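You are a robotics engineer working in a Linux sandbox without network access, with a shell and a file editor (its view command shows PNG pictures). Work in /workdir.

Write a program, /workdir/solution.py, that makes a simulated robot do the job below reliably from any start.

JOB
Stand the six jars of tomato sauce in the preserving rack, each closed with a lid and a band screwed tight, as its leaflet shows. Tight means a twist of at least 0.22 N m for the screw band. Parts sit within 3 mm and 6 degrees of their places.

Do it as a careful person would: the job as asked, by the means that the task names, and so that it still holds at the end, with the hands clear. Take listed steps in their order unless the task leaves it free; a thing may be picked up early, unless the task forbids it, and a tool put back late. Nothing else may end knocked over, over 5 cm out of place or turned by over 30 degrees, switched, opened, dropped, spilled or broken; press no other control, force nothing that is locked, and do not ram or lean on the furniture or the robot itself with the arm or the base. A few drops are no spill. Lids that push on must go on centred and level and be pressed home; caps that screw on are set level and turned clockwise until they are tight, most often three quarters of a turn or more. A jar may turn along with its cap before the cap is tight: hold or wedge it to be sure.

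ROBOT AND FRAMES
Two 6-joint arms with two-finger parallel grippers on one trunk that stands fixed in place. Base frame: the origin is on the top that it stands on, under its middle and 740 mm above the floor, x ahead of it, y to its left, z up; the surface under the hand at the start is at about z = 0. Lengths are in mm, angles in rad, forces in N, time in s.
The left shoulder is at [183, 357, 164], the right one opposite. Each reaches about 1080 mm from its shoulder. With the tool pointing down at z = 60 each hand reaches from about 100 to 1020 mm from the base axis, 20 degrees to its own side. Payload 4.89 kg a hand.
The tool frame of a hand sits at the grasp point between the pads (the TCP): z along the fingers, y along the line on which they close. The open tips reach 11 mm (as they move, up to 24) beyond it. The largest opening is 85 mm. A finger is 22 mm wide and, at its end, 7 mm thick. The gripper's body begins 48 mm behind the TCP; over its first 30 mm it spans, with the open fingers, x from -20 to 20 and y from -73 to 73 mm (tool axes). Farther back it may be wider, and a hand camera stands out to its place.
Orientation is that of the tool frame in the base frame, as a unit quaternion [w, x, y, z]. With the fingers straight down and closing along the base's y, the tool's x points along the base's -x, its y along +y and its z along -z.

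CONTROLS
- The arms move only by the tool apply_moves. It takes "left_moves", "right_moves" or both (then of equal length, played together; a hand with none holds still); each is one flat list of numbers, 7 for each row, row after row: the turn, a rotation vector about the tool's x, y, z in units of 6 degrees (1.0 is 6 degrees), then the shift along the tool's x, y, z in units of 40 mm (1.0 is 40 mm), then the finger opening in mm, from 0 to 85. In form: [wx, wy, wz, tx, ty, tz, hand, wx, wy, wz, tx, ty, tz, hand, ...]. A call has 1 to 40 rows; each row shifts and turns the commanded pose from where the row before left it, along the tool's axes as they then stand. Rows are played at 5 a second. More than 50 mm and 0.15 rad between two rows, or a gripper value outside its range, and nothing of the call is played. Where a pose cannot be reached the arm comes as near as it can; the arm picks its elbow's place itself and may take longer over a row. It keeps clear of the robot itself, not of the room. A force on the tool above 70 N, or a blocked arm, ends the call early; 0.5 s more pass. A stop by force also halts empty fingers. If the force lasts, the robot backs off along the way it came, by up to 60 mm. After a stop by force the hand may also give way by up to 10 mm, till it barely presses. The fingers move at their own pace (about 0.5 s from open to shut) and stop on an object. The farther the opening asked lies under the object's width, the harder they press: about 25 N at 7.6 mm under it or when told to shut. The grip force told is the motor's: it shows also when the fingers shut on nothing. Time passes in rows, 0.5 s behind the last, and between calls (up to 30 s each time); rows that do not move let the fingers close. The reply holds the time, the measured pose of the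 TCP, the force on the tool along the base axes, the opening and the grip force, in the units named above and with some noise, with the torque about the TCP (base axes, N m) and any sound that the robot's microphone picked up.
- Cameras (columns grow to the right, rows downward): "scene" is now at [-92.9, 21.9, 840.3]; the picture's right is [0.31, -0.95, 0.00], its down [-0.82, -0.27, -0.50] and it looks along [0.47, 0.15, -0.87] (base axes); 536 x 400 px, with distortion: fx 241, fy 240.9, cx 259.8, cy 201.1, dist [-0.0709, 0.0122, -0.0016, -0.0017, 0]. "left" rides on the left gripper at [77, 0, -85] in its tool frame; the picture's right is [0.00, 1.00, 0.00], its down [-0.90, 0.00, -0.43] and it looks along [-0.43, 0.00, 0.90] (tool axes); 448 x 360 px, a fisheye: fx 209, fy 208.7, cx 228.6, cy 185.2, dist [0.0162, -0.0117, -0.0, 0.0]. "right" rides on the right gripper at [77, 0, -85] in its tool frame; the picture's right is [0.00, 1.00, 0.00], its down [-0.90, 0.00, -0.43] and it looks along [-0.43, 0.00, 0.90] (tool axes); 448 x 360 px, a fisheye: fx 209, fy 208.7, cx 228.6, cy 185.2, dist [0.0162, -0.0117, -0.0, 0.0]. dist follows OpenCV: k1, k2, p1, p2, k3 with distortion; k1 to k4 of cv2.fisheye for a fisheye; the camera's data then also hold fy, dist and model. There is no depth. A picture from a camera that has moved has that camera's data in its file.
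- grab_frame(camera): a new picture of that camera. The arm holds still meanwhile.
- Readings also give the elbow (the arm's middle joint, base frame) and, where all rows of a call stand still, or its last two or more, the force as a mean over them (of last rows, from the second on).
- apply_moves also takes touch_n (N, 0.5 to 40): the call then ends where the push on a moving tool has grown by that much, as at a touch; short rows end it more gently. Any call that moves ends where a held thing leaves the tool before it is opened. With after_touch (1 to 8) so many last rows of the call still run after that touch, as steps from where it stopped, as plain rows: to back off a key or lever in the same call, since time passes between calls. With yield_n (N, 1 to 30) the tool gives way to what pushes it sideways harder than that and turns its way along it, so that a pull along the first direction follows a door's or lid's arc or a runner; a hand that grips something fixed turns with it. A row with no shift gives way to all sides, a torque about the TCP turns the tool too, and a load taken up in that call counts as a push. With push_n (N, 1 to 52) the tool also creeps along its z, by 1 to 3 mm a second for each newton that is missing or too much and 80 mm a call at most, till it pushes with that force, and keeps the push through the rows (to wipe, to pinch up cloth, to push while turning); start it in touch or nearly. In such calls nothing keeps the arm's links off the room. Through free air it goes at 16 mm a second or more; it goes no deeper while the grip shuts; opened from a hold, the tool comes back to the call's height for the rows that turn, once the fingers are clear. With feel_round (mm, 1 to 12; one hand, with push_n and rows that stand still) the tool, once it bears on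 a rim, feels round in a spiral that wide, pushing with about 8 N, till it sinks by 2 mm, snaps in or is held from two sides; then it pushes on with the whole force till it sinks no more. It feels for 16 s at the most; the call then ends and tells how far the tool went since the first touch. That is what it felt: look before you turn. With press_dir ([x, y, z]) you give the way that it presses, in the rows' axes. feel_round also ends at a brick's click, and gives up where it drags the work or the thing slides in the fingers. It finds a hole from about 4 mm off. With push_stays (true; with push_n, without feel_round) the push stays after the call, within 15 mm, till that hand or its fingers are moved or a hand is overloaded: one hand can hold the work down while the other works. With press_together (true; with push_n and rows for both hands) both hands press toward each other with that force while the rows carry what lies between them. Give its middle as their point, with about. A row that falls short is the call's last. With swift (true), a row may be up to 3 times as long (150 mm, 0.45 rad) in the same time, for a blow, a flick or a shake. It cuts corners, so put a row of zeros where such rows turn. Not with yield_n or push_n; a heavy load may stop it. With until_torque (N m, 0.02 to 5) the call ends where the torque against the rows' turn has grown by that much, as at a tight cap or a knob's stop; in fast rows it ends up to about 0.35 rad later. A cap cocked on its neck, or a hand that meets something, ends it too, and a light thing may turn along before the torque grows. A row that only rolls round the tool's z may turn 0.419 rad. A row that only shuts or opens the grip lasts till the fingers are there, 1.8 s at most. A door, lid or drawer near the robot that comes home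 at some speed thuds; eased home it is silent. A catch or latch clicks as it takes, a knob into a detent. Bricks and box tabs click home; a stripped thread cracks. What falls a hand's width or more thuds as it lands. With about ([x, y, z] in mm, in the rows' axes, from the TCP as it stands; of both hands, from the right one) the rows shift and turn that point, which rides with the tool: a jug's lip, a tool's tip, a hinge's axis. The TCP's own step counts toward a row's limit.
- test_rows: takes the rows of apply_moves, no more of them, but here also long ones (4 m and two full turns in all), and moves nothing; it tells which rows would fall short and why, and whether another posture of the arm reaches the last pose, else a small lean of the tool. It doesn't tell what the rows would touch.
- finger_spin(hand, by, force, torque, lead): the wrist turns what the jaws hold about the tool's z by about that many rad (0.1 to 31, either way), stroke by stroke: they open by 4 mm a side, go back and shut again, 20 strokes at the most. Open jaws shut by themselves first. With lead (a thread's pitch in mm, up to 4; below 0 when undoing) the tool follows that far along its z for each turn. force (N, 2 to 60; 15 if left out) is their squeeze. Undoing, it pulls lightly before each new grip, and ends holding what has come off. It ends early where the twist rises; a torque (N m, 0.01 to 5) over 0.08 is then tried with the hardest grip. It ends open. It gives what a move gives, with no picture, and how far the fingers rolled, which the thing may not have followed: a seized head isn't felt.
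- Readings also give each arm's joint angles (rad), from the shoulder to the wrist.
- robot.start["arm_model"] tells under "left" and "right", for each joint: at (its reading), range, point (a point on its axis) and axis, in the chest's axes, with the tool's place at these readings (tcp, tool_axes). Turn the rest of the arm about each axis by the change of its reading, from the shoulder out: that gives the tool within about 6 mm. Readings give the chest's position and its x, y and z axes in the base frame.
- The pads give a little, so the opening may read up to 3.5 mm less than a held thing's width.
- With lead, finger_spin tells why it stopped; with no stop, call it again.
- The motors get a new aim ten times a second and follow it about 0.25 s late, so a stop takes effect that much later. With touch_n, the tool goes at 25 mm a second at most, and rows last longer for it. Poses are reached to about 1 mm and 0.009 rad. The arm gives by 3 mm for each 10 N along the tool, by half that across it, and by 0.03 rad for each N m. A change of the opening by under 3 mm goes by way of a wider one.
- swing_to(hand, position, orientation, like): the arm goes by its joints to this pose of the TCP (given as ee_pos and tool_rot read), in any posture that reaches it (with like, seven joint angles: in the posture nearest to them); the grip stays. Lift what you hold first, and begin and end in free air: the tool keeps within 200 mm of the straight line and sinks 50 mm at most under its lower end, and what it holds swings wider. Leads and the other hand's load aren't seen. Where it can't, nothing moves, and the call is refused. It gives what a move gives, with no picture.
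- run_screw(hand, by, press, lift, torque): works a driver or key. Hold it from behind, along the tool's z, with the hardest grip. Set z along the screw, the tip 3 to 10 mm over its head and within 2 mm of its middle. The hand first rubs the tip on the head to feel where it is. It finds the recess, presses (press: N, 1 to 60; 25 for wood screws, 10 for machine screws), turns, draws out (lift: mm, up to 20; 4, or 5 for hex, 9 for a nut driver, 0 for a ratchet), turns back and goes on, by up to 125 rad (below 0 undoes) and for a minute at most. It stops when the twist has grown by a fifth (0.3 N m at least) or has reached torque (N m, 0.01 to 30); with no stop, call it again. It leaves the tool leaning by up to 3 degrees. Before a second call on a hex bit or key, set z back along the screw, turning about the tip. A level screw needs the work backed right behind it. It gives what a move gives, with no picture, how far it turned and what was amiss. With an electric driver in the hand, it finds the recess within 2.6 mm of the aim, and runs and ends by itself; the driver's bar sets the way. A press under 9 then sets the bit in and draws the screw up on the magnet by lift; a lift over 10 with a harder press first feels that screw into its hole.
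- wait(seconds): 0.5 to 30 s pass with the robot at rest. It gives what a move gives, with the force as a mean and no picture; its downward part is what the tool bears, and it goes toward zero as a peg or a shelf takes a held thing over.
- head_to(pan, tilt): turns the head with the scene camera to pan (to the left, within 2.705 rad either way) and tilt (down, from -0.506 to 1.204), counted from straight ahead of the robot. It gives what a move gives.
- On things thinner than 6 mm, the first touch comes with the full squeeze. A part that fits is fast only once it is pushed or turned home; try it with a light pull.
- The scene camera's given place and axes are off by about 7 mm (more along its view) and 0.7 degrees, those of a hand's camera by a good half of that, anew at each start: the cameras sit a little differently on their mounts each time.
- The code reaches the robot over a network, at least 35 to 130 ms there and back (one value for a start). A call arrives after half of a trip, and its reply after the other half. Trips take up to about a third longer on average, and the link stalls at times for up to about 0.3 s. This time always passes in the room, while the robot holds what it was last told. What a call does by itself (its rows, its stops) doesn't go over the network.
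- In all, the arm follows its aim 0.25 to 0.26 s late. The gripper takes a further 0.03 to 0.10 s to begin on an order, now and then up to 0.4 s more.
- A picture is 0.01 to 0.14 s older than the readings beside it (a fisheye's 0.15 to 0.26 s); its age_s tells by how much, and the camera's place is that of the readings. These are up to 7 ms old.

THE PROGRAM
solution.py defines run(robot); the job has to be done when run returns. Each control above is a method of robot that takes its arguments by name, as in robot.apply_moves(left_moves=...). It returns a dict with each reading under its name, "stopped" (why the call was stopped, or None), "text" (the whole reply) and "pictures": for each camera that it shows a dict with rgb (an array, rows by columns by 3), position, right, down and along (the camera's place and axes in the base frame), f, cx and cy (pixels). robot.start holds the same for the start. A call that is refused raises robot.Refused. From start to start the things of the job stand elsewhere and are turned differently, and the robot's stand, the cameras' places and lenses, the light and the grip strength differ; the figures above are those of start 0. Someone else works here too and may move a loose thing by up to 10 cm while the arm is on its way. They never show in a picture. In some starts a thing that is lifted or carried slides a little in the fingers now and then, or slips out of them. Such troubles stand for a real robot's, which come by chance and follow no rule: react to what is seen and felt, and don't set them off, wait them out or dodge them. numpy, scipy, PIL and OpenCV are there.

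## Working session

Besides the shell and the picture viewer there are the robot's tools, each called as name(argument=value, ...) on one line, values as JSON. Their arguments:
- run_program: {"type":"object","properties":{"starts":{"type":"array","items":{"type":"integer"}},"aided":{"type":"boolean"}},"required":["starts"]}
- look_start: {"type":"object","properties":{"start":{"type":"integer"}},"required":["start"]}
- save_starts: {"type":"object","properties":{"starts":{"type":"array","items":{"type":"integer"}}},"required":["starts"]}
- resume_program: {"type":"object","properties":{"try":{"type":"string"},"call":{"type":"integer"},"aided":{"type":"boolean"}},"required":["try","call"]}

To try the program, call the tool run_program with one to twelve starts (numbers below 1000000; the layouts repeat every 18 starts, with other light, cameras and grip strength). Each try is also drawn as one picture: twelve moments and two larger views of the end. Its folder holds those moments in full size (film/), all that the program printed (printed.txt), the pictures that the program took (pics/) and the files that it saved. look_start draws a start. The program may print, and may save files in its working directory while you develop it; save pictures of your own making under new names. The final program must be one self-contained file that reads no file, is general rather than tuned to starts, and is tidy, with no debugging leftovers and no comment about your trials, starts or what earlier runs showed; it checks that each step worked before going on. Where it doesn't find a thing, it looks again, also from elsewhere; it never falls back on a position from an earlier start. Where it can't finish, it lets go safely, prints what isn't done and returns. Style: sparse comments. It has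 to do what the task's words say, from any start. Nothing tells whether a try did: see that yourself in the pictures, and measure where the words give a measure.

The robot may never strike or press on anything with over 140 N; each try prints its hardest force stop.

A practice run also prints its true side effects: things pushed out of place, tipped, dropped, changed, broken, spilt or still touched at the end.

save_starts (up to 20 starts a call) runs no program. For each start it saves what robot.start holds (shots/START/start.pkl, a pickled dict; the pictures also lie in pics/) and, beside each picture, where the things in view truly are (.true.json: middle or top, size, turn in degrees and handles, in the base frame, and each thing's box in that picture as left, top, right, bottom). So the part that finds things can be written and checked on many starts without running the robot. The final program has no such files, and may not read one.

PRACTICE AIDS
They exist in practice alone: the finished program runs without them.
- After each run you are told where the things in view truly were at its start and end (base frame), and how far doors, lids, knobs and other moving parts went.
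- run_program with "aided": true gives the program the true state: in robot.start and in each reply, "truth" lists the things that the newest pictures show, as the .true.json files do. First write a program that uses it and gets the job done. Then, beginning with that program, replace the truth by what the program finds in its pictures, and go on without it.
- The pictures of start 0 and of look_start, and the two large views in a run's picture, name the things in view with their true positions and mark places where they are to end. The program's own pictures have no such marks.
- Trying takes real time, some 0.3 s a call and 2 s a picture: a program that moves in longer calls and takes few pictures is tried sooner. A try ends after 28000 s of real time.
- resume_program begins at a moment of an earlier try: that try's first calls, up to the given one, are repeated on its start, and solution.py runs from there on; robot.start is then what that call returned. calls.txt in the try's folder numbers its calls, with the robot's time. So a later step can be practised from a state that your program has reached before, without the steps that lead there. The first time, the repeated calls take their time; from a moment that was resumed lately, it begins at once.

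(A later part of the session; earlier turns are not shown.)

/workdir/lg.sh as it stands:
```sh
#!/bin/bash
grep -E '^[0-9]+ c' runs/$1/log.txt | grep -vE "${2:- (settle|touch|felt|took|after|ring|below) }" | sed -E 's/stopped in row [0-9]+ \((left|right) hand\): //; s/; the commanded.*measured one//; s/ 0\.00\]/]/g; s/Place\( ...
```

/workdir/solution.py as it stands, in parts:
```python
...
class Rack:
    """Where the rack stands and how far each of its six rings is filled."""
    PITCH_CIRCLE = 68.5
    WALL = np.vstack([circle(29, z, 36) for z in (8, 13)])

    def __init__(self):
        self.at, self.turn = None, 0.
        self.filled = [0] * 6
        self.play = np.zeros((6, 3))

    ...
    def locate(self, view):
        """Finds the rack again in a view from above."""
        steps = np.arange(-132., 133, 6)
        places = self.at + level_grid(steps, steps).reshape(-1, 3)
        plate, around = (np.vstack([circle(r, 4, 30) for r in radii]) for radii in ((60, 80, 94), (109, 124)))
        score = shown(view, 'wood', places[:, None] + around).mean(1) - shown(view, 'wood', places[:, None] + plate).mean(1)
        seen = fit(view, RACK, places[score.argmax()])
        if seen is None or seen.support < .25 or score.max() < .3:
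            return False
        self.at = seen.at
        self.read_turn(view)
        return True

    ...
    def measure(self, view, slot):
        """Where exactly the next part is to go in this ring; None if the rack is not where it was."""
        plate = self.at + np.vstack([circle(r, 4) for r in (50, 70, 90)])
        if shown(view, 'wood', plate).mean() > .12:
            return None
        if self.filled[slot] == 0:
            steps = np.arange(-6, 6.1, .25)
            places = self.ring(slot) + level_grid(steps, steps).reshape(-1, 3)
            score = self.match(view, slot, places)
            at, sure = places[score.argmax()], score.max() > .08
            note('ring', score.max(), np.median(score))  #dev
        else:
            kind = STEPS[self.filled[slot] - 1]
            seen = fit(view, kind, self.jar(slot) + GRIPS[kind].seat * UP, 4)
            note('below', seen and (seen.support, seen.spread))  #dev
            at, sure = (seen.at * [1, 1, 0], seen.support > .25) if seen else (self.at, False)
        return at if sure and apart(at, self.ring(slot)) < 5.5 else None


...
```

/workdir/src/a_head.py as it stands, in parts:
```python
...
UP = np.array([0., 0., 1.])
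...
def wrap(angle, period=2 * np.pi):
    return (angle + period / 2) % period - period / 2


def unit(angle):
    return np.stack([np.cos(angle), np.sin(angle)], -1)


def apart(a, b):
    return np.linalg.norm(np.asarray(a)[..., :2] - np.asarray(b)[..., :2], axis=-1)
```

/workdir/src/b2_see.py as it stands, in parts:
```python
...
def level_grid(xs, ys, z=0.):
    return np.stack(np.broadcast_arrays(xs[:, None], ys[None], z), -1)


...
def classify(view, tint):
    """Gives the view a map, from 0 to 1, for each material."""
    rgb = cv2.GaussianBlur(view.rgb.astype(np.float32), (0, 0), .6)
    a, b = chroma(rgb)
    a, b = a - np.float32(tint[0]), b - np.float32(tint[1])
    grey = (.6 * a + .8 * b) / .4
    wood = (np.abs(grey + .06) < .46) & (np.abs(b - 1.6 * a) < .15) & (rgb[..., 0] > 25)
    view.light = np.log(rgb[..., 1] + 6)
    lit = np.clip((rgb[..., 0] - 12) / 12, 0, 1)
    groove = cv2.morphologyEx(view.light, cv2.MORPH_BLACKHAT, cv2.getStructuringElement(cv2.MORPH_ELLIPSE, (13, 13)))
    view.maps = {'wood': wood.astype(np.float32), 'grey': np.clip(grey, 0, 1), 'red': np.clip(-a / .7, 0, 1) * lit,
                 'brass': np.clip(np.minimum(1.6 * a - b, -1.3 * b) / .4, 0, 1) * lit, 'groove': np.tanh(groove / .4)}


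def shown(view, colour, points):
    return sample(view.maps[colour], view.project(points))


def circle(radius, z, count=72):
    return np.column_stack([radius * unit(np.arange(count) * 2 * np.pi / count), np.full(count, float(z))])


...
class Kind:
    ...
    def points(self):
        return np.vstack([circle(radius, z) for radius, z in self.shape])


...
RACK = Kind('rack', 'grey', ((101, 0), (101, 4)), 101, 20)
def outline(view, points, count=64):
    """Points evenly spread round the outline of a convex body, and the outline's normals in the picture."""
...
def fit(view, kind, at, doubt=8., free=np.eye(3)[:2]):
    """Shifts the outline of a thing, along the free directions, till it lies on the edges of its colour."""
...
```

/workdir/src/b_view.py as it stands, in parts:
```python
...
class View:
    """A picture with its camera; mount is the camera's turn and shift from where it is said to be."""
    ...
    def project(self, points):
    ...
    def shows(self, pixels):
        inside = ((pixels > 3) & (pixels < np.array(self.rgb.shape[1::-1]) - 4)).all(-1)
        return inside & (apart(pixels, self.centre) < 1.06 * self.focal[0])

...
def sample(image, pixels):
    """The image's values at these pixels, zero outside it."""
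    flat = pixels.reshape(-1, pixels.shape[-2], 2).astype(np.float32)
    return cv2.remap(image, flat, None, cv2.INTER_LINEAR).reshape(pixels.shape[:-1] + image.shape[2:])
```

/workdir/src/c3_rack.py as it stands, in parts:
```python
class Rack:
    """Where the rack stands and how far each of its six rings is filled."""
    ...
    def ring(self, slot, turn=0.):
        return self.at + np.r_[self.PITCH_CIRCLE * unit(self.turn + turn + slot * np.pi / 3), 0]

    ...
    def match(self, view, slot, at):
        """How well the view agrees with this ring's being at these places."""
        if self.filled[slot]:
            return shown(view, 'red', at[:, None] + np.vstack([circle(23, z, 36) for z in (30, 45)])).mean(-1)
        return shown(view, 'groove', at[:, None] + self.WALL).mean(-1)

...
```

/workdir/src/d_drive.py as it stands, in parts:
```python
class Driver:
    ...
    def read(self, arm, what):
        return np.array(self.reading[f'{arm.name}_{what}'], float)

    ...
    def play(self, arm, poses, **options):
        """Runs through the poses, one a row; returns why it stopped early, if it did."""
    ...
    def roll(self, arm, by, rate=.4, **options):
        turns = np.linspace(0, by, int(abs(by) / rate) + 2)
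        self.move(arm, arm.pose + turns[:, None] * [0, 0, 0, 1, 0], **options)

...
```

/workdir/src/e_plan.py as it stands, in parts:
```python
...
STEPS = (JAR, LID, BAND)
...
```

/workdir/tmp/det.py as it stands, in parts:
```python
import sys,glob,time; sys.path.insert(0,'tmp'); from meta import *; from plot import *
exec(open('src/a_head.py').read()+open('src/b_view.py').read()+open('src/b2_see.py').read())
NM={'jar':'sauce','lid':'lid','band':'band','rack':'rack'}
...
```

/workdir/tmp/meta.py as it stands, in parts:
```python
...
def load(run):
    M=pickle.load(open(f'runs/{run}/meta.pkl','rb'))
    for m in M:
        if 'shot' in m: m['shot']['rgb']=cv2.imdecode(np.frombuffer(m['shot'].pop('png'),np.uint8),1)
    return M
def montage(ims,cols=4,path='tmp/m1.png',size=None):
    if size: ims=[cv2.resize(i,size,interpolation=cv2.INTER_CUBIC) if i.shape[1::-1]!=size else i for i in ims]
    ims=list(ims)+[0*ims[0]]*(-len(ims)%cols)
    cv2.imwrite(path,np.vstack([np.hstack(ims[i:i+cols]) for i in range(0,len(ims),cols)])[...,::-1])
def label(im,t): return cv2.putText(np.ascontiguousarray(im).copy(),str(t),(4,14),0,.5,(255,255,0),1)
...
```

```bash
cd /workdir; cat > tmp/ov.py <<'E'
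import sys; sys.path.insert(0,'/workdir/tmp'); from meta import *
exec(''.join(open('/workdir/src/%s.py'%n).read() for n in 'a_head b_view b2_see c_arm c2_bench c3_rack d_drive e_plan'.split()))
LOGS=[]
def note(*a): LOGS.append(a)
def view_of(m):
    v=View(m['shot'],m['mount'])
    if m['tint'] is not None: classify(v,m['tint'])
    return v
def rack_of(m):
    r=Rack(); r.at,r.turn,r.filled,r.play=m['rack'][0].copy(),m['rack'][1],list(m['rack'][2]),m['rack'][3].copy(); return r
def true_rack(m):
    t=[t for t in m['truth'] or [] if 'rack' in t['name']]
    if not t: return None
    r=rack_of(m); r.at=np.r_[t[0]['centre'][:2],0]; r.turn+=wrap(np.radians(t[0]['yaw'])-r.turn,np.pi/3); return r
def dots(im,px,col,z):
    for p in px.reshape(-1,2): cv2.circle(im,tuple(map(int,np.round((p+.5)*z-.5))),0,col,-1)
def big(v,z=2): return cv2.resize(v.rgb,None,fx=z,fy=z,interpolation=cv2.INTER_CUBIC)
if __name__=='__main__':
    ims=[]; z=float(sys.argv[1])
    for a in sys.argv[2:]:
        run,idx=a.split(':'); M=load(run)
        for i in eval('['+idx+']'):
            m=M[i]; v=view_of(m); im=big(v,z); r=true_rack(m) or rack_of(m)
            for s in range(6):
                if not r.filled[s]: dots(im,v.project(r.ring(s)+np.vstack([circle(29,4,24),circle(29,20,24)])),(0,255,0),z)
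            if 'held' in m:
                k={k.name:k for k in STEPS}[m['held'][0]]; dots(im,v.project(m['held'][1]+outline(v,m['held'][1]+k.points())[0]-m['held'][1]),(0,255,255),z)
            ims.append(label(im,'%s %d'%(run,i)))
    montage(ims,int(1800/ims[0].shape[1]))
E
python3 tmp/ov.py 1.33 013_start0:10,24,27,28,32,36,38,31,13
```

```text
(no output)
```

View /workdir/tmp/m1.png

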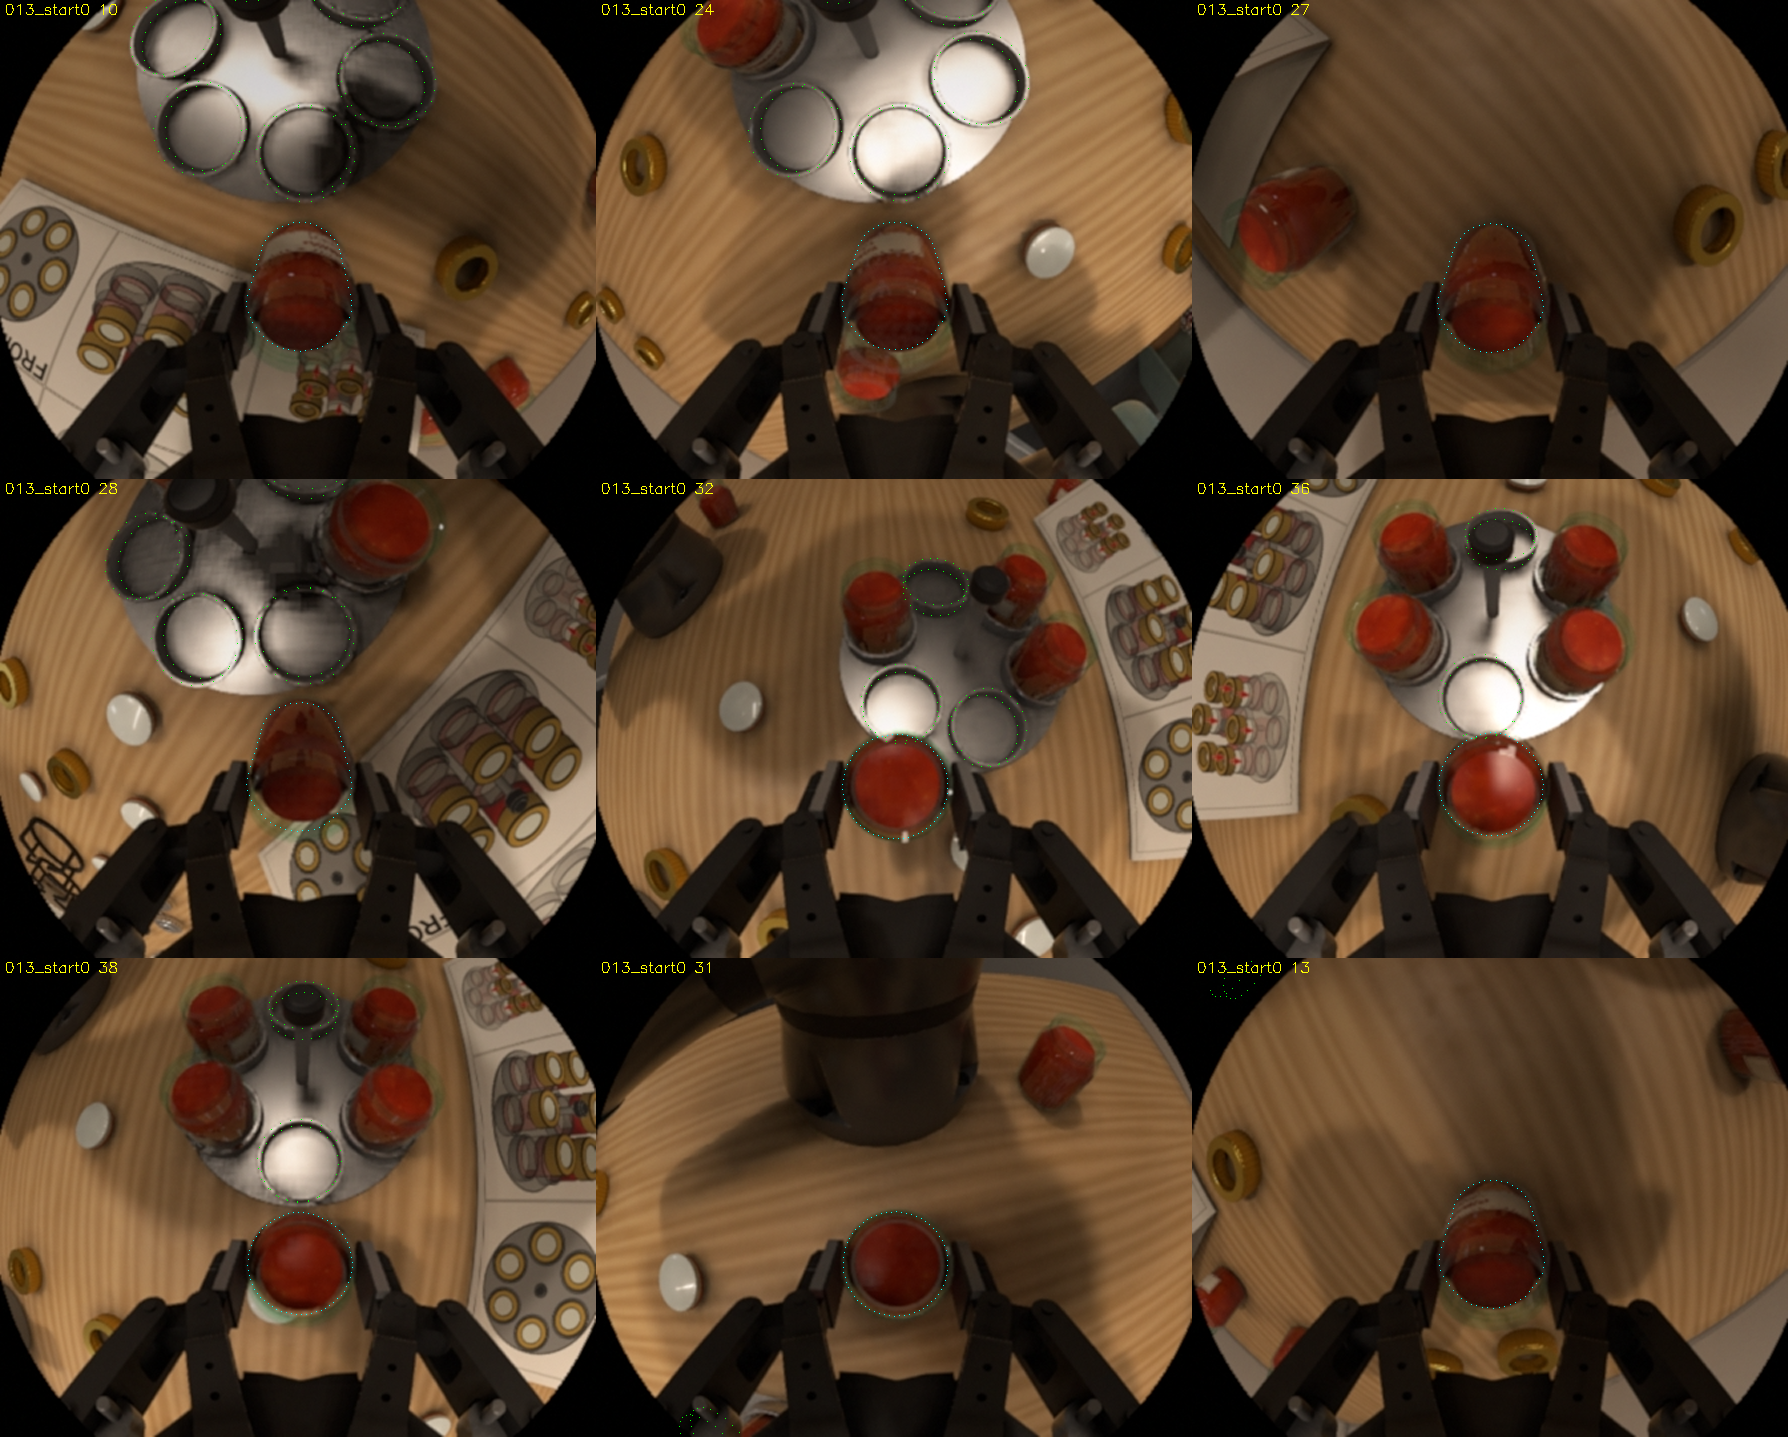

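```bash
cd /workdir; for r in 013_start2 013_start10; do echo == $r; ./lg.sh $r " (settle|felt|took|after|ring|below|no route) " | awk '/pick band/{f=1} f' | grep -v " touch T" | cut -d' ' -f1,3- | cut -c1-130| head -62; done
```

```text
== 013_start2
626 p75 pick band [463.98 224.54] ([1.40 2.37] 1 [0.38 0.91])
633 p76 held ([0.28 0.45] 0.844)
639 p77 held ([0.88 0.69] 0.938)
639 p77 seat 1 [335.62 13.82 103.00 1.29] [352.16 71.49 131.00 1.29] ([1.52 0.08] [0.14 0.90])
648 p77 lowered 5.2 [0.38 0.73 5.20]
652 p77 started 2.4 [337.70 14.00 102.10 -1.11] [-1.40 -3.70 5.80] [-0.12 0.09 0.02]
666 p78 band top 89.1 6.85 5.8
671 p78 ran 5.8 [337.40 15.00 109.00 -2.16] [0.30 0.30 5.00] [0.04 0.06 -0.01]
682 p78 band top 85.2 1.05 5.8
684 p78 ran 1.05 [337.90 14.60 108.20 2.59] [-1.60 -1.60 7.70] [-0.03 0.11 0.03]
690 p78 band top 85.2 0 5.8
699 p78 twist 0.29 [-6.60 -5.60 54.80] [338.70 14.80 106.60]
701 p78 twist 0.3 [-9.00 -6.20 56.40] [338.50 15.30 106.60]
703 p78 STOPPED the held thing left the tool
703 p78 TROUBLE the right arm was stopped: the held thing left the tool
752 p87 survey 9 540.0 780.0 [317.37 -51.58] 13 (0 0 5) [-0.00 -0.00 -0.00 3.04 0.98 -4.00] [0.00 0.01 -0.01 1.82 -0.46 -5.18]
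752 p87 transfer right 0 5.04 [374.84 -346.87 34.00 -0.52] [ 364.09, -101.67 slot=5)
758 p88 pick band [374.84 -346.87] ([1.64 -0.47] 1 None)
766 p89 held ([0.36 0.97] 0.906)
772 p90 held ([0.47 0.87] 0.875)
772 p90 seat 5 [364.09 -101.67 103.00 0.23] [422.55 -88.18 131.00 0.23] ([0.70 0.05] [0.79 1.37])
778 p90 lowered -0.091 [0.53 1.01 -0.09]
782 p90 started 2.4 [365.60 -100.60 102.00 -2.17 0.01] [-4.00 -1.90 5.00] [-0.01 0.16 0.04]
794 p91 band top 88.8 6.85 5.8
799 p91 ran 5.8 [366.50 -99.60 109.10 -2.40 -0.00] [-1.20 -2.70 7.90] [-0.04 0.04 -0.01]
810 p91 band top 85.6 1.05 5.8
811 p91 ran 1.05 [367.60 -99.20 108.70 2.35 0.01] [2.00 -3.70 8.10] [-0.06 -0.07 0.07]
820 p91 band top 85.2 0 5.8
876 p100 survey 9 540.0 790.0 [317.30 -51.54] 12 (0 0 4) [-0.00 -0.00 -0.00 3.04 0.98 -4.00] [0.00 0.01 -0.01 1.82 -0.46 -5.18]
886 p100 band top 85.2 0 5.8
943 p109 survey 9 540.0 780.0 [317.52 -51.47] 11.8 (0 0 4) [-0.00 -0.00 -0.00 3.04 0.98 -4.00] [0.00 0.01 -0.01 1.82 -0.46 -5.18]
952 p109 band top 85 0 5.8
966 p109 end real 1152.7 cpu 22.3
== 013_start10
738 p84 pick band [160.36 -87.93] ([0.65 0.38] 0.875 None)
749 p85 held ([0.84 0.56] 0.828)
757 p86 held ([0.35 0.22] 0.922)
757 p86 seat 3 [274.51 18.84 103.00 3.60] [220.59 -7.46 131.00 3.60] ([0.55 2.16] [-0.94 -1.00])
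767 p86 lowered 0.3 [-0.09 0.39 0.30]
770 p86 started 2.4 [275.10 22.40 102.30 1.20 -0.00] [2.10 1.70 4.40] [0.06 -0.09 0.02]
784 p87 band top 89 6.85 5.8
789 p87 ran 5.8 [275.80 22.90 109.00 -2.06 0.01] [0.70 -0.80 5.50] [-0.06 -0.01 0.01]
799 p87 band top 85.3 1.05 5.8
801 p87 ran 1.05 [275.50 23.20 108.50 2.70] [-0.90 -0.40 6.50] [-0.09 0.04]
809 p87 band top 85.2 0 5.8
818 p87 twist 0.36 [-10.90 -7.80 58.90] [275.00 23.50 107.90]
820 p87 twist 0.34 [-8.40 -5.40 56.70] [275.70 23.10 107.80]
821 p87 STOPPED the held thing left the tool
821 p87 TROUBLE the right arm was stopped: the held thing left the tool
871 p96 survey 9 640.0 780.0 [336.69 48.46] 52.6 (0 0 5) [-0.01 -0.00 0.01 -2.09 -0.64 0.59] [-0.00 0.00 -0.00 2.49 1.33 1.44]
871 p96 transfer right 0 4.96 [454.05 -235.20 34.00 0.00] [404.62,  39.64 slot=5)
876 p97 pick band [454.05 -235.20] ([0.60 0.75] 1 None)
887 p98 held ([0.07 0.61] 0.734)
893 p99 held ([-0.10 0.20] 0.562)
893 p99 seat 5 [404.62 39.64 103.00 -0.13] [464.12 31.91 131.00 -0.13] False
899 p100 rack found [337.42 50.62] 23
902 p101 held ([0.28 0.54] 0.672)
902 p101 seat 0 [400.47 77.39 103.00 0.40] [455.70 100.83 131.00 0.40] ([0.02 0.06] [-0.51 0.45])
912 p101 lowered 4.8 [-0.78 0.76 4.80]
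915 p101 started 2.4 [401.70 78.50 102.90 -2.00 -0.00] [2.00 -2.70 4.10] [-0.12 -0.22 0.05]
931 p102 band top 90 6.85 5.8
935 p102 ran 5.8 [402.90 77.90 109.80 -2.16 -0.00] [1.80 -1.90 6.90] [-0.03 -0.03 -0.02]
945 p102 band top 86.3 1.05 5.8
947 p102 ran 1.05 [402.50 78.40 109.20 2.60 0.01] [2.50 -4.00 8.10] [-0.15 -0.02 0.05]
956 p102 band top 85.6 0 5.8
966 p102 twist 0.27 [-4.60 -0.50 52.90] [403.70 81.20 105.60]
968 p102 twist 0.28 [0.40 0.50 53.60] [404.60 81.20 105.70]
970 p102 STOPPED the held thing left the tool
970 p102 TROUBLE the right arm was stopped: the held thing left the tool
1020 p111 survey 9 640.0 780.0 [335.91 49.05] 26.2 (0 0 4) [-0.01 -0.00 0.01 -2.09 -0.64 0.59] [-0.00 0.00 -0.00 2.49 1.33 1.44]
1020 p111 transfer right 0 5.42 [360.11 369.06 34.00 1.05] [340.45, 117.4  slot=1)
1027 p112 pick band [360.11 369.06] ([0.39 1.74] 0.984 [-0.51 0.81])
1038 p113 held ([0.12 0.87] 0.859)
1044 p114 held ([1.22 0.37] 0.609)
1044 p114 seat 1 [340.45 117.40 103.00 0.20] [399.31 129.05 131.00 0.20] False
1049 p115 rack found [337.74 50.62] 22.2
1053 p116 held ([0.85 0.27] 0.656)
1053 p116 seat 1 [347.03 118.49 103.00 0.13] [406.56 126.01 131.00 0.13] ([0.09 1.34] [0.13 0.83])
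1062 p116 lowered 4.4 [-0.65 -1.04 4.40]
1066 p116 started 2.2 [347.80 118.90 102.00 -2.08 0.01] [1.40 -3.30 5.20] [-0.05 -0.27 0.05]
1081 p117 band top 89 7.05 5.8
1086 p117 ran 5.8 [349.60 118.60 109.00 -2.05 0.01] [0.70 -0.20 6.40] [-0.06 -0.04 -0.03]
1098 p117 band top 85.7 1.25 5.8
1099 p117 ran 1.25 [347.30 118.40 108.60 2.51 -0.00] [1.50 1.20 6.40] [-0.01 -0.01 0.01]
1109 p117 band top 85.2 0 5.8
1118 p117 twist 0.05 [-2.90 4.00 15.50] [349.90 121.30 84.10]
1120 p117 twist 0.11 [-0.80 0.70 14.20] [350.50 120.60 83.00]
1122 p117 twist 0.06 [3.30 -0.60 13.80] [350.80 120.80 82.90]
1124 p117 twist 0.11 [3.30 1.60 15.30] [351.00 120.40 83.00]
1126 p117 twist 0.14 [3.70 -1.70 16.30] [351.30 119.40 84.00]
1127 p117 twist 0.11 [3.60 -1.20 14.20] [351.50 119.10 82.80]
1129 p117 twist 0.11 [4.60 -4.50 13.00] [351.00 119.20 83.00]
1138 p117 band top 85 0 5.8
1146 p117 twist 0.14 [-0.80 1.10 54.80] [350.70 123.40 106.80]
1148 p117 twist 0.2 [-0.60 1.00 54.80] [352.00 123.10 106.60]
1150 p117 twist 0.28 [1.80 -1.10 58.20] [352.10 121.90 106.50]
```

```bash
cd /workdir; cat > tmp/hough.py <<'E'
import sys; sys.path.insert(0,'tmp'); exec(open('tmp/ov.py').read().split("if __name__")[0])
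def prep(v):
    L=np.log(cv2.GaussianBlur(v.rgb.astype(np.float32),(0,0),.5)+8); return np.dstack([L[...,1],1.5*(L[...,0]-L[...,1]),1.5*(L[...,1]-L[...,2])])
def score(v,I,c,rs,z):
    a=unit(np.arange(48)*np.pi/24); P=np.concatenate([c[:2]+rs[:,None,None]*a,np.full((len(rs),48,1),z)],-1)
    px=v.project(P); t=np.roll(px,1,1)-np.roll(px,-1,1); n=t[...,::-1]*[1,-1]/np.linalg.norm(t,axis=-1,keepdims=True).clip(1e-6)
    g=np.linalg.norm(sample(I,px+.8*n)-sample(I,px-.8*n),axis=-1)
    return np.tanh(g/.25).mean(1)
rs=np.arange(12,36,.25); H={}
for run in('013_start0','013_start2','013_start10'):
    for m in load(run):
        if m['tint'] is None or m['shot']['position'][2]>380: continue
        v=view_of(m); I=prep(v); r=true_rack(m); items=[]
        T={(t['name'],*t['centre']) for t in m['truth']}
        if r: items+=[('ring',r.ring(s),0) for s in range(6) if not r.filled[s]]
        for n,x,y,z in T:
            if 'rack' in n or any(apart([x,y],t[1:3])<10 and t[3]>z+3 or (apart([x,y],t[1:3])<10 and 'band' in t[0] and 'band' not in n) for t in T): continue
            k='jar' if 'sauce' in n else 'lid' if 'lid' in n else 'band'; foot=z-dict(jar=35,lid=8,band=11)[k]
            if k=='jar' and foot in(0,4): items.append((k,np.array([x,y,0.]),foot))
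            if k=='lid' and foot in(0,68): items.append((k+('R' if foot else ''),np.array([x,y,0.]),foot))
            if k=='band' and foot==0: items.append((k,np.array([x,y,0.]),foot))
        for k,c,foot in items:
            if apart(c,v.position)>110 or not v.shows(v.project(c+circle(30,foot+20))).all() or apart(c,m['reading'][m['cam']+'_ee_pos'])<40: continue
            zs=np.arange(-4,28,1.) if k!='jar' else np.arange(44,76,1.)
            H.setdefault(k,[]).append(np.array([score(v,I,c,rs,foot+z) for z in zs]))
ims=[]
for k,h in H.items():
    a=np.mean(h,0); z0=44 if k=='jar' else -4
    pk=np.argwhere((a==ndimage.maximum_filter(a,(5,7)))&(a>.6*a.max())); print(k,len(h),[(float(rs[j]),int(i+z0),round(float(a[i,j]),2)) for i,j in pk])
    ims.append(label(cv2.resize(cv2.applyColorMap((255*(a-a.min())/np.ptp(a)).astype(np.uint8),cv2.COLORMAP_JET)[::-1,:,::-1],(288,384),interpolation=cv2.INTER_NEAREST),k))
montage(ims,5)
E
python3 tmp/hough.py
```

```text
jar 227 [(24.5, 45, 0.85), (19.0, 58, 0.84)]
band 12 [(24.75, -4, 0.64), (26.25, 4, 0.63), (26.0, 18, 0.74), (16.25, 19, 0.82)]
ring 96 [(29.25, -3, 0.71), (29.0, 12, 0.7)]
lid 29 [(21.5, 13, 0.83)]
lidR 113 [(22.25, 12, 0.75)]
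```

View /workdir/tmp/m1.png

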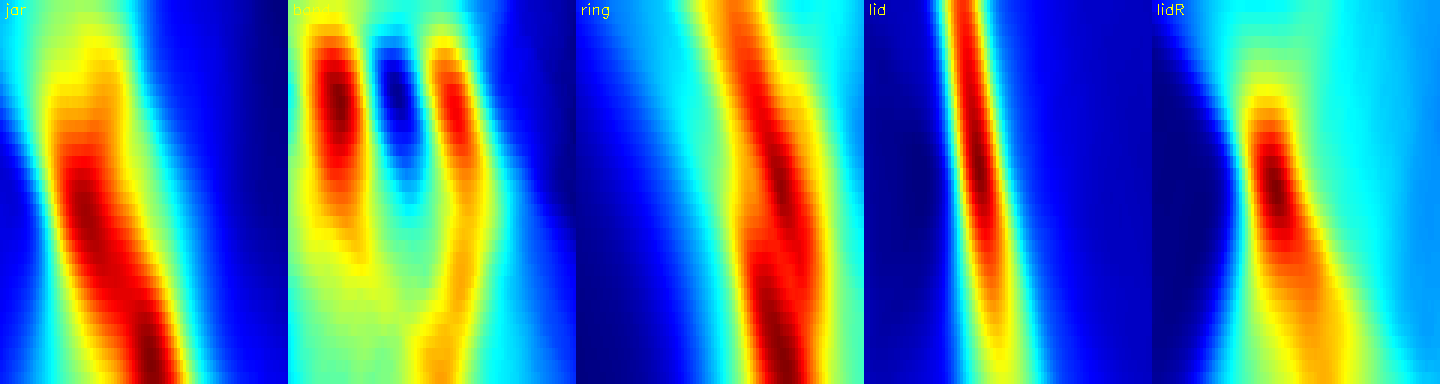

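```bash
cd /workdir; cat > tmp/zoom.py <<'E'
import sys,re; sys.path.insert(0,'tmp'); exec(open('tmp/ov.py').read().split("if __name__")[0])
def seats(run):
    M=load(run)
    for l in open(f'runs/{run}/log.txt'):
        g=re.match(r'\d+ c\d+ p(\d+) seat (\d)',l)
        if g: yield M[int(g[1])],int(g[1]),int(g[2]),l.strip().endswith('False')
def true_seat(m,s):
    r=true_rack(m)
    if r is None: return None
    c=r.ring(s)
    if r.filled[s]:
        J=np.array([t['centre'] for t in m['truth'] if 'sauce' in t['name'] or 'lid' in t['name'] and t['centre'][2]>70 and t['centre'][2]<80]); j=J[apart(J,c).argmin()]
        c=np.r_[j[:2],0] if apart(j,c)<5 else None
    return c
if __name__=='__main__':
  rows=[[],[],[]]
  for run in sys.argv[1:]:
    for m,i,s,bad in seats(run):
        c=true_seat(m,s); st=m['rack'][2][s]
        if c is None: continue
        v=view_of(m); g=np.arange(-45,45,.45); G=level_grid(g,g,(12,58,81)[st])+c
        rows[st].append(label(sample(v.rgb,v.project(G)),'%s %d%s'%(run[9:],i,' X'*bad)))
  pick=lambda r,n:[r[int(k)] for k in np.linspace(0,len(r)-1,n)]
  montage(pick(rows[0],9)+pick(rows[1],18)+pick(rows[2],9),9)
E
python3 tmp/zoom.py 013_start0 013_start2 013_start10
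```

```text
(no output)
```

View /workdir/tmp/m1.png

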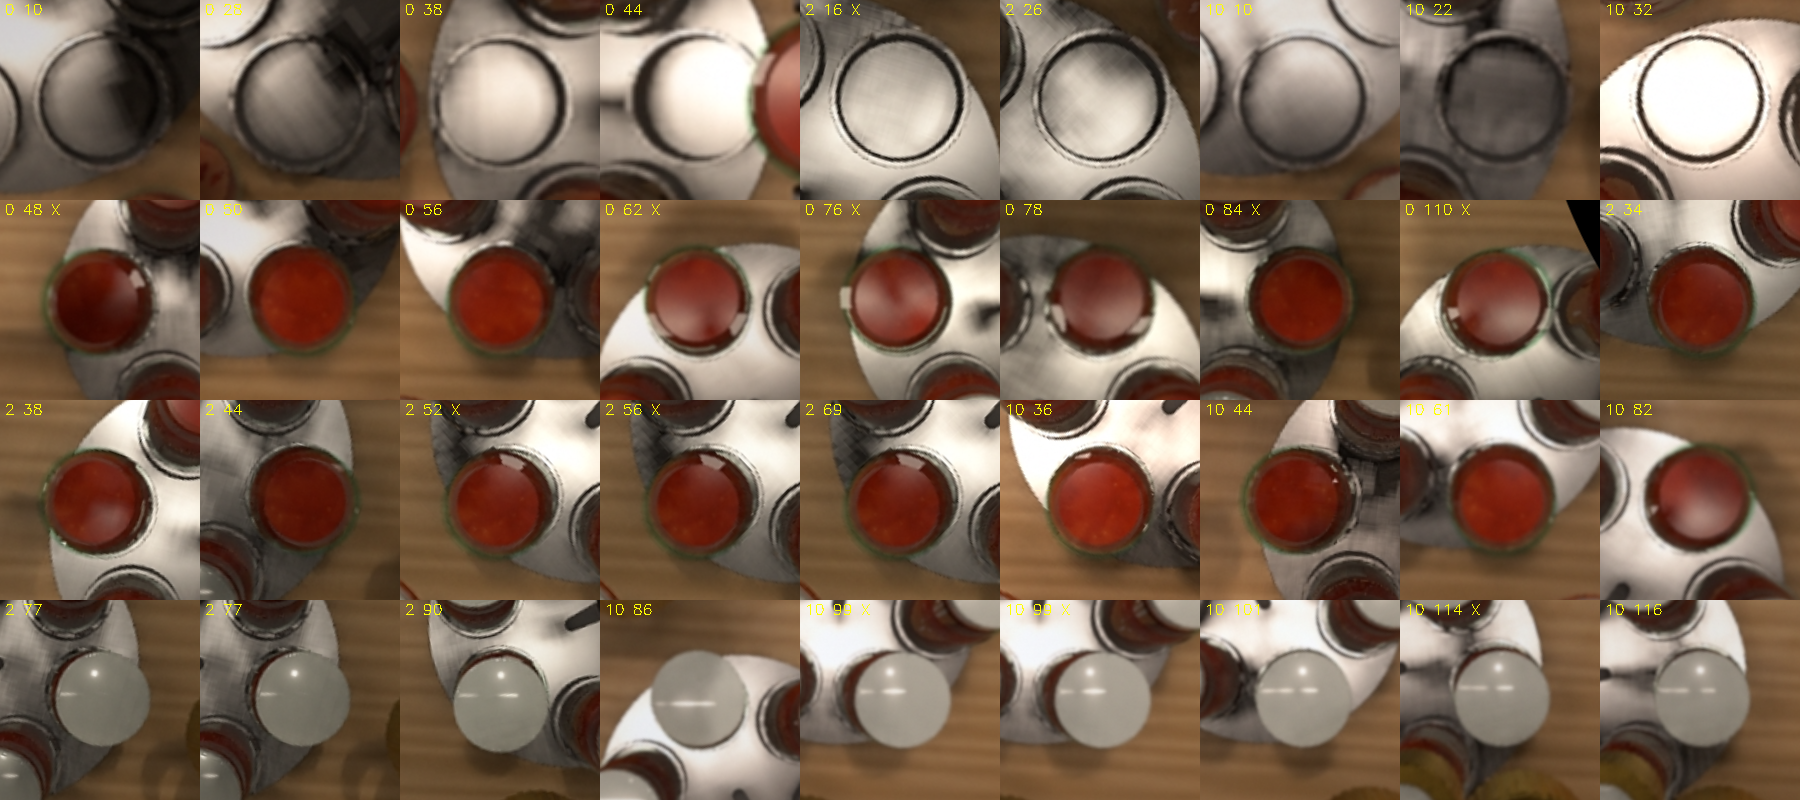

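```bash
cd /workdir; python3 - <<'E'
s=open('src/b2_see.py').read()
s=s.replace("""    groove = cv2""","""    view.logs = np.dstack([view.light, 1.5 * a, 1.5 * b])
    groove = cv2""")
s=s.replace("""'groove': np.tanh(groove / .4)}""","""
                 'groove': np.tanh(groove / .4), 'light': view.light, 'glow': np.log(rgb[..., 0] + 6)}""").replace("lit, \n","lit,\n")
s=s.replace("""    view.logs = np.dstack([view.light, 1.5 * a, 1.5 * b])
""","").replace("""'glow': np.log(rgb[..., 0] + 6)}""","""'glow': np.log(rgb[..., 0] + 6),
                 'any': np.dstack([view.light, 1.5 * a, 1.5 * b])}""")
open('src/b2_see.py','w').write(s)
E
cat > src/c3_rack.py <<'E'


def edge_match(view, colour, places, radius, z, sign, width):
    """How clearly the colour changes across a level circle at each of these places; sign 1 if it falls outward."""
    outward = circle(1, 0, 48)
    rim = places[:, None] + np.reshape(radius, (-1, 1)) * outward + z * UP
    step = outward * width * np.linalg.norm(rim.mean((0, 1)) - view.position) / view.focal[0]
    inner, outer = view.project(rim - step), view.project(rim + step)
    change = sample(view.maps[colour], inner) - sample(view.maps[colour], outer)
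    change = np.linalg.norm(change, axis=-1) if change.ndim == 3 else change * sign
    return (np.tanh(change / .25) * view.shows(outer)).mean(-1)


class Rack:
    """Where the rack stands and how far each of its six rings is filled."""
    PITCH_CIRCLE = 68.5

    def __init__(self):
        self.at, self.turn = None, 0.
        self.filled = [0] * 6
        self.play = np.zeros((6, 3))

    def ring(self, slot, turn=0.):
        return self.at + np.r_[self.PITCH_CIRCLE * unit(self.turn + turn + slot * np.pi / 3), 0]

    def jar(self, slot):
        return self.ring(slot) + self.play[slot]

    def fill(self, slot, at):
        self.filled[slot] += 1
        self.play[slot] = at - self.ring(slot)

    def posts(self, without=None):
        posts = [[*self.at[:2], 101, 20], [*self.at[:2], 12, 103]]
        for slot, count in enumerate(self.filled):
            if count and slot != without:
                at = self.jar(slot)[:2]
                posts += [[*at, 26, 54], [*at, *((22, 74), (22, 83), (26, 85))[count - 1]]]
        return posts

    def match(self, view, slot, places, width=.8, band_top=85.):
        """How well the view agrees with what is uppermost in this ring being at these places."""
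        if self.filled[slot] == 0:
            outer_wall = ((view.position - places.mean(0)) @ circle(1, 0, 48).T) > 29
            radius, sign = np.where(outer_wall, 30.2, 27.5), np.where(outer_wall, -1, 1)
            return (edge_match(view, 'light', places, radius, 4, sign, width)
                    + edge_match(view, 'light', places, radius, 20, -sign, width)) / 2
        if self.filled[slot] == 1:
            return edge_match(view, 'glow', places, 19, 62, 1, width)
        if self.filled[slot] == 2:
            return edge_match(view, 'any', places, 21.5, 82, 0, width)
        return (edge_match(view, 'brass', places, 16.4, band_top - .5, -1, width)
                + edge_match(view, 'any', places, 26, band_top - 1, 0, width)) / 2

    def best_place(self, view, slot, reach=7., **options):
        """The place near this ring that matches best, and by how much it beats the places round about."""
        at, scores = self.jar(slot), []
        for steps in (np.arange(-reach, reach + .1, .7), np.linspace(-.8, .8, 9)):
            places = at + level_grid(steps, steps).reshape(-1, 3)
            scores.append(self.match(view, slot, places, **options))
            at = places[scores[-1].argmax()]
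        return at, scores[1].max() - np.median(scores[0])

    def locate(self, view):
        """Finds the rack again in a view from above."""
        steps = np.arange(-132., 133, 6)
        places = self.at + level_grid(steps, steps).reshape(-1, 3)
        plate, around = (shown(view, 'wood', places[:, None] + np.vstack([circle(r, 4, 30) for r in radii])).mean(1)
                         for radii in ((60, 80, 94), (109, 124)))
        seen = fit(view, RACK, places[(around - plate).argmax()])
        if seen is None or seen.support < .2 or (around - plate).max() < .3:
            return False
        before, self.at = self.at, seen.at
        turns = np.radians(np.arange(-30, 30, .5))
        score = sum(self.match(view, slot, np.array([self.ring(slot, turn) for turn in turns]), 1.2) for slot in range(6))
        score = ndimage.gaussian_filter1d(score, 2, mode='wrap')
        self.turn += turns[score.argmax()]
        self.play[:] = 0
        found = [self.best_place(view, slot, 4.2) for slot in range(6)]
        note('locate', apart(before, self.at), seen.support, score.max() - np.median(score), [f[1] for f in found])  #dev
        shifts = np.array([at - self.ring(slot) for slot, (at, _) in enumerate(found)])
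        self.at = self.at + np.median(shifts, 0)
        return np.median([sure for _, sure in found]) > .08

    def measure(self, view, slot, **options):
        """Where exactly the next part is to go in this ring; None if the rack is not where it was."""
        plate = self.at + np.vstack([circle(r, 4) for r in (50, 70, 90)])
        at, sure = self.best_place(view, slot, **options)
        note('measure', shown(view, 'wood', plate).mean(), sure, at - self.jar(slot))  #dev
        if shown(view, 'wood', plate).mean() > .15 or sure < .15 or apart(at, self.jar(slot)) > 6.5:
            return None
        self.at = self.at + at - self.jar(slot)
        return at
E
cat > tmp/t2.py <<'E'
import sys; sys.path.insert(0,'tmp'); exec(open('tmp/zoom.py').read().rsplit("if __name__",1)[0])
rng=np.random.default_rng(0); R={}
for run in sys.argv[1:]:
    S=[(m,i,s) for m,i,s,_ in seats(run)]+[(m,i,m['after'][1]) for i,m in enumerate(load(run)) if 'after' in m and m['after'][0]=='band']
    for m,i,s in S:
        c=true_seat(m,s)
        if c is None: continue
        v=view_of(m); r=true_rack(m); r.play[s]=c-r.ring(s)+np.r_[rng.uniform(-3,3,2),0]
        at,sure=r.best_place(v,s,band_top=88.7); ax=v.axes[:2,0]; d=(at-c)[:2]
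        r.play[s]+=[25,18,0]; _,fake=r.best_place(v,s)
        R.setdefault(r.filled[s],[]).append((d@[ax[1],-ax[0]],d@ax,sure,fake,int(run.split('start')[1]),i))
for k,e in sorted(R.items()):
    e=np.array(e); print(k,len(e),'mean',e[:,:2].mean(0).round(2),'sd',e[:,:2].std(0).round(2),'sure',np.percentile(e[:,2],[0,10,50]).round(2),'fake',np.percentile(e[:,3],[50,100]).round(2),'worst',*e[np.argsort(-np.hypot(e[:,0],e[:,1]))[:2]].round(1).tolist())
E
python3 tmp/t2.py 013_start0 013_start2 013_start10; grep -h settle runs/013_start*/log.txt | tr -d '[]' | awk '{n[$5]++; d=sqrt($6^2+$7^2); s[$5]+=d; z[$5]+=($8>0?$8:-$8); a[$5]+=$9} END{for(k in n) print k,n[k],s[k]/n[k],z[k]/n[k],a[k]/n[k]}'; grep -B8 "not held" runs/013_start10/log.txt | cut -c1-150; grep -B3 "rack is not" runs/013_start10/log.txt | cut -c1-150
```

```text
0 22 mean [0.61 0.68] sd [0.57 0.58] sure [0.36 0.45 0.75] fake [0.08 0.12] worst [2.2, 0.5, 0.4, 0.1, 2.0, 30.0] [1.3, 1.4, 0.8, 0.1, 2.0, 12.0]
1 31 mean [1.22 0.27] sd [1.55 1.57] sure [0.27 0.31 0.38] fake [0.1  0.27] worst [5.4, 1.4, 0.4, 0.1, 2.0, 73.0] [3.8, 2.7, 0.3, 0.1, 0.0, 48.0]
2 7 mean [0.13 1.  ] sd [0.78 0.57] sure [0.47 0.49 0.56] fake [0.11 0.19] worst [-0.6, 1.8, 0.5, 0.1, 10.0, 101.0] [-0.7, 1.6, 0.5, 0.1, 10.0, 116.0]
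3 5 mean [-0.1   0.43] sd [0.2  0.47] sure [0.57 0.57 0.58] fake [0.08 0.13] worst [0.3, 0.8, 0.6, 0.1, 2.0, 78.0] [-0.2, 0.7, 0.6, 0.1, 10.0, 87.0]
0 6 0.277641 0.166667 0.00405833
1 24 0.246631 0.18 0.00396796
2 6 0.323246 0.191667 0.00429
3 70 0.563096 0.313429 0.00400783
423 c330 p44 lowered 0.0981 [-4.38 1.90 0.10]
429 c334 p44 touch stopped in row 6 (left hand): the force on the tool changed by as much as was asked; the commanded pose now lies on the row's line,
429 c334 p44 lid pressed 0.8
432 c337 p45 after lid ([0.38 -0.33] 0.906) [-0.33 -0.30]
432 c337 p45 transfer left 0 4.7 [495.07 -129.13 30.50 -0.00 0.00] Place(at=array([400.95,  75.17,   0.  ]), slot=0)
437 c341 p46 pick lid [495.07 -129.13 0.00] ([1.27 0.47 0.00] 1 [0.34 0.34])
445 c348 p46 settle 3 [-0.44 0.86 0.00] 0.002
447 c350 p46 took 28.7 0.1 [-0.80 0.40 0.10] [-0.44 -0.00 30.40]
447 c350 p46 TROUBLE the lid is not held as it should be
598 c471 p65 held ([1.23 0.25] 0.734)
598 c471 p65 below (0.344 0.226)
598 c471 p65 seat 2 [272.66 80.53 96.61 0.72 -0.45] [317.81 120.05 141.61 0.72 -0.45] False
628 c492 p70 TROUBLE the rack is not to be seen
```

```bash
cd /workdir; cat > tmp/t3.py <<'E'
import sys; sys.path.insert(0,'tmp'); exec(open('tmp/zoom.py').read().rsplit("if __name__",1)[0])
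M=load('013_start10')
for i in(45,46,47,48,49,50): print(i,M[i]['clock'],[t['centre'][:2] for t in M[i]['truth'] if 'lid' in t['name'] and apart(t['centre'],[495,-129])<120])
ims=[]
for run in('013_start0','013_start2','013_start10'):
    for m,i,s,_ in list(seats(run)):
        c=true_seat(m,s)
        if c is None or m['rack'][2][s]!=1 or i not in(48,50,62,76,73,34,52,44,82): continue
        v=view_of(m); a=np.linspace(-np.pi,np.pi,120)+m['rack'][1]+s*np.pi/3; rs=np.arange(10,32,.125)
        P=np.concatenate([c[:2]+rs[None,:,None]*unit(a)[:,None],np.full((120,len(rs),1),62.)],-1); px=v.project(P)
        g=lambda x:np.repeat(np.clip(x,0,255).astype(np.uint8)[...,None],3,2)
        rgb=v.rgb.astype(np.float32); ex=sample(rgb[...,0]-rgb[...,1],px)
        im=np.vstack([sample(v.rgb,px),g(sample(v.maps['red'],px)*255),g(ex*255/ex.max())]); im[::4,72]=(0,255,0); ims.append(label(im,run[9:]+' %d'%i))
montage(ims,10)
E
python3 tmp/t3.py
```

```text
45 431.6 [[496.0, -129.0]]
46 436.7 [[496.0, -129.0]]
47 455.1 [[555.0, -197.0]]
48 460.7 [[555.0, -197.0]]
49 465.1 [[555.0, -197.0]]
50 471.5 [[555.0, -197.0]]
```

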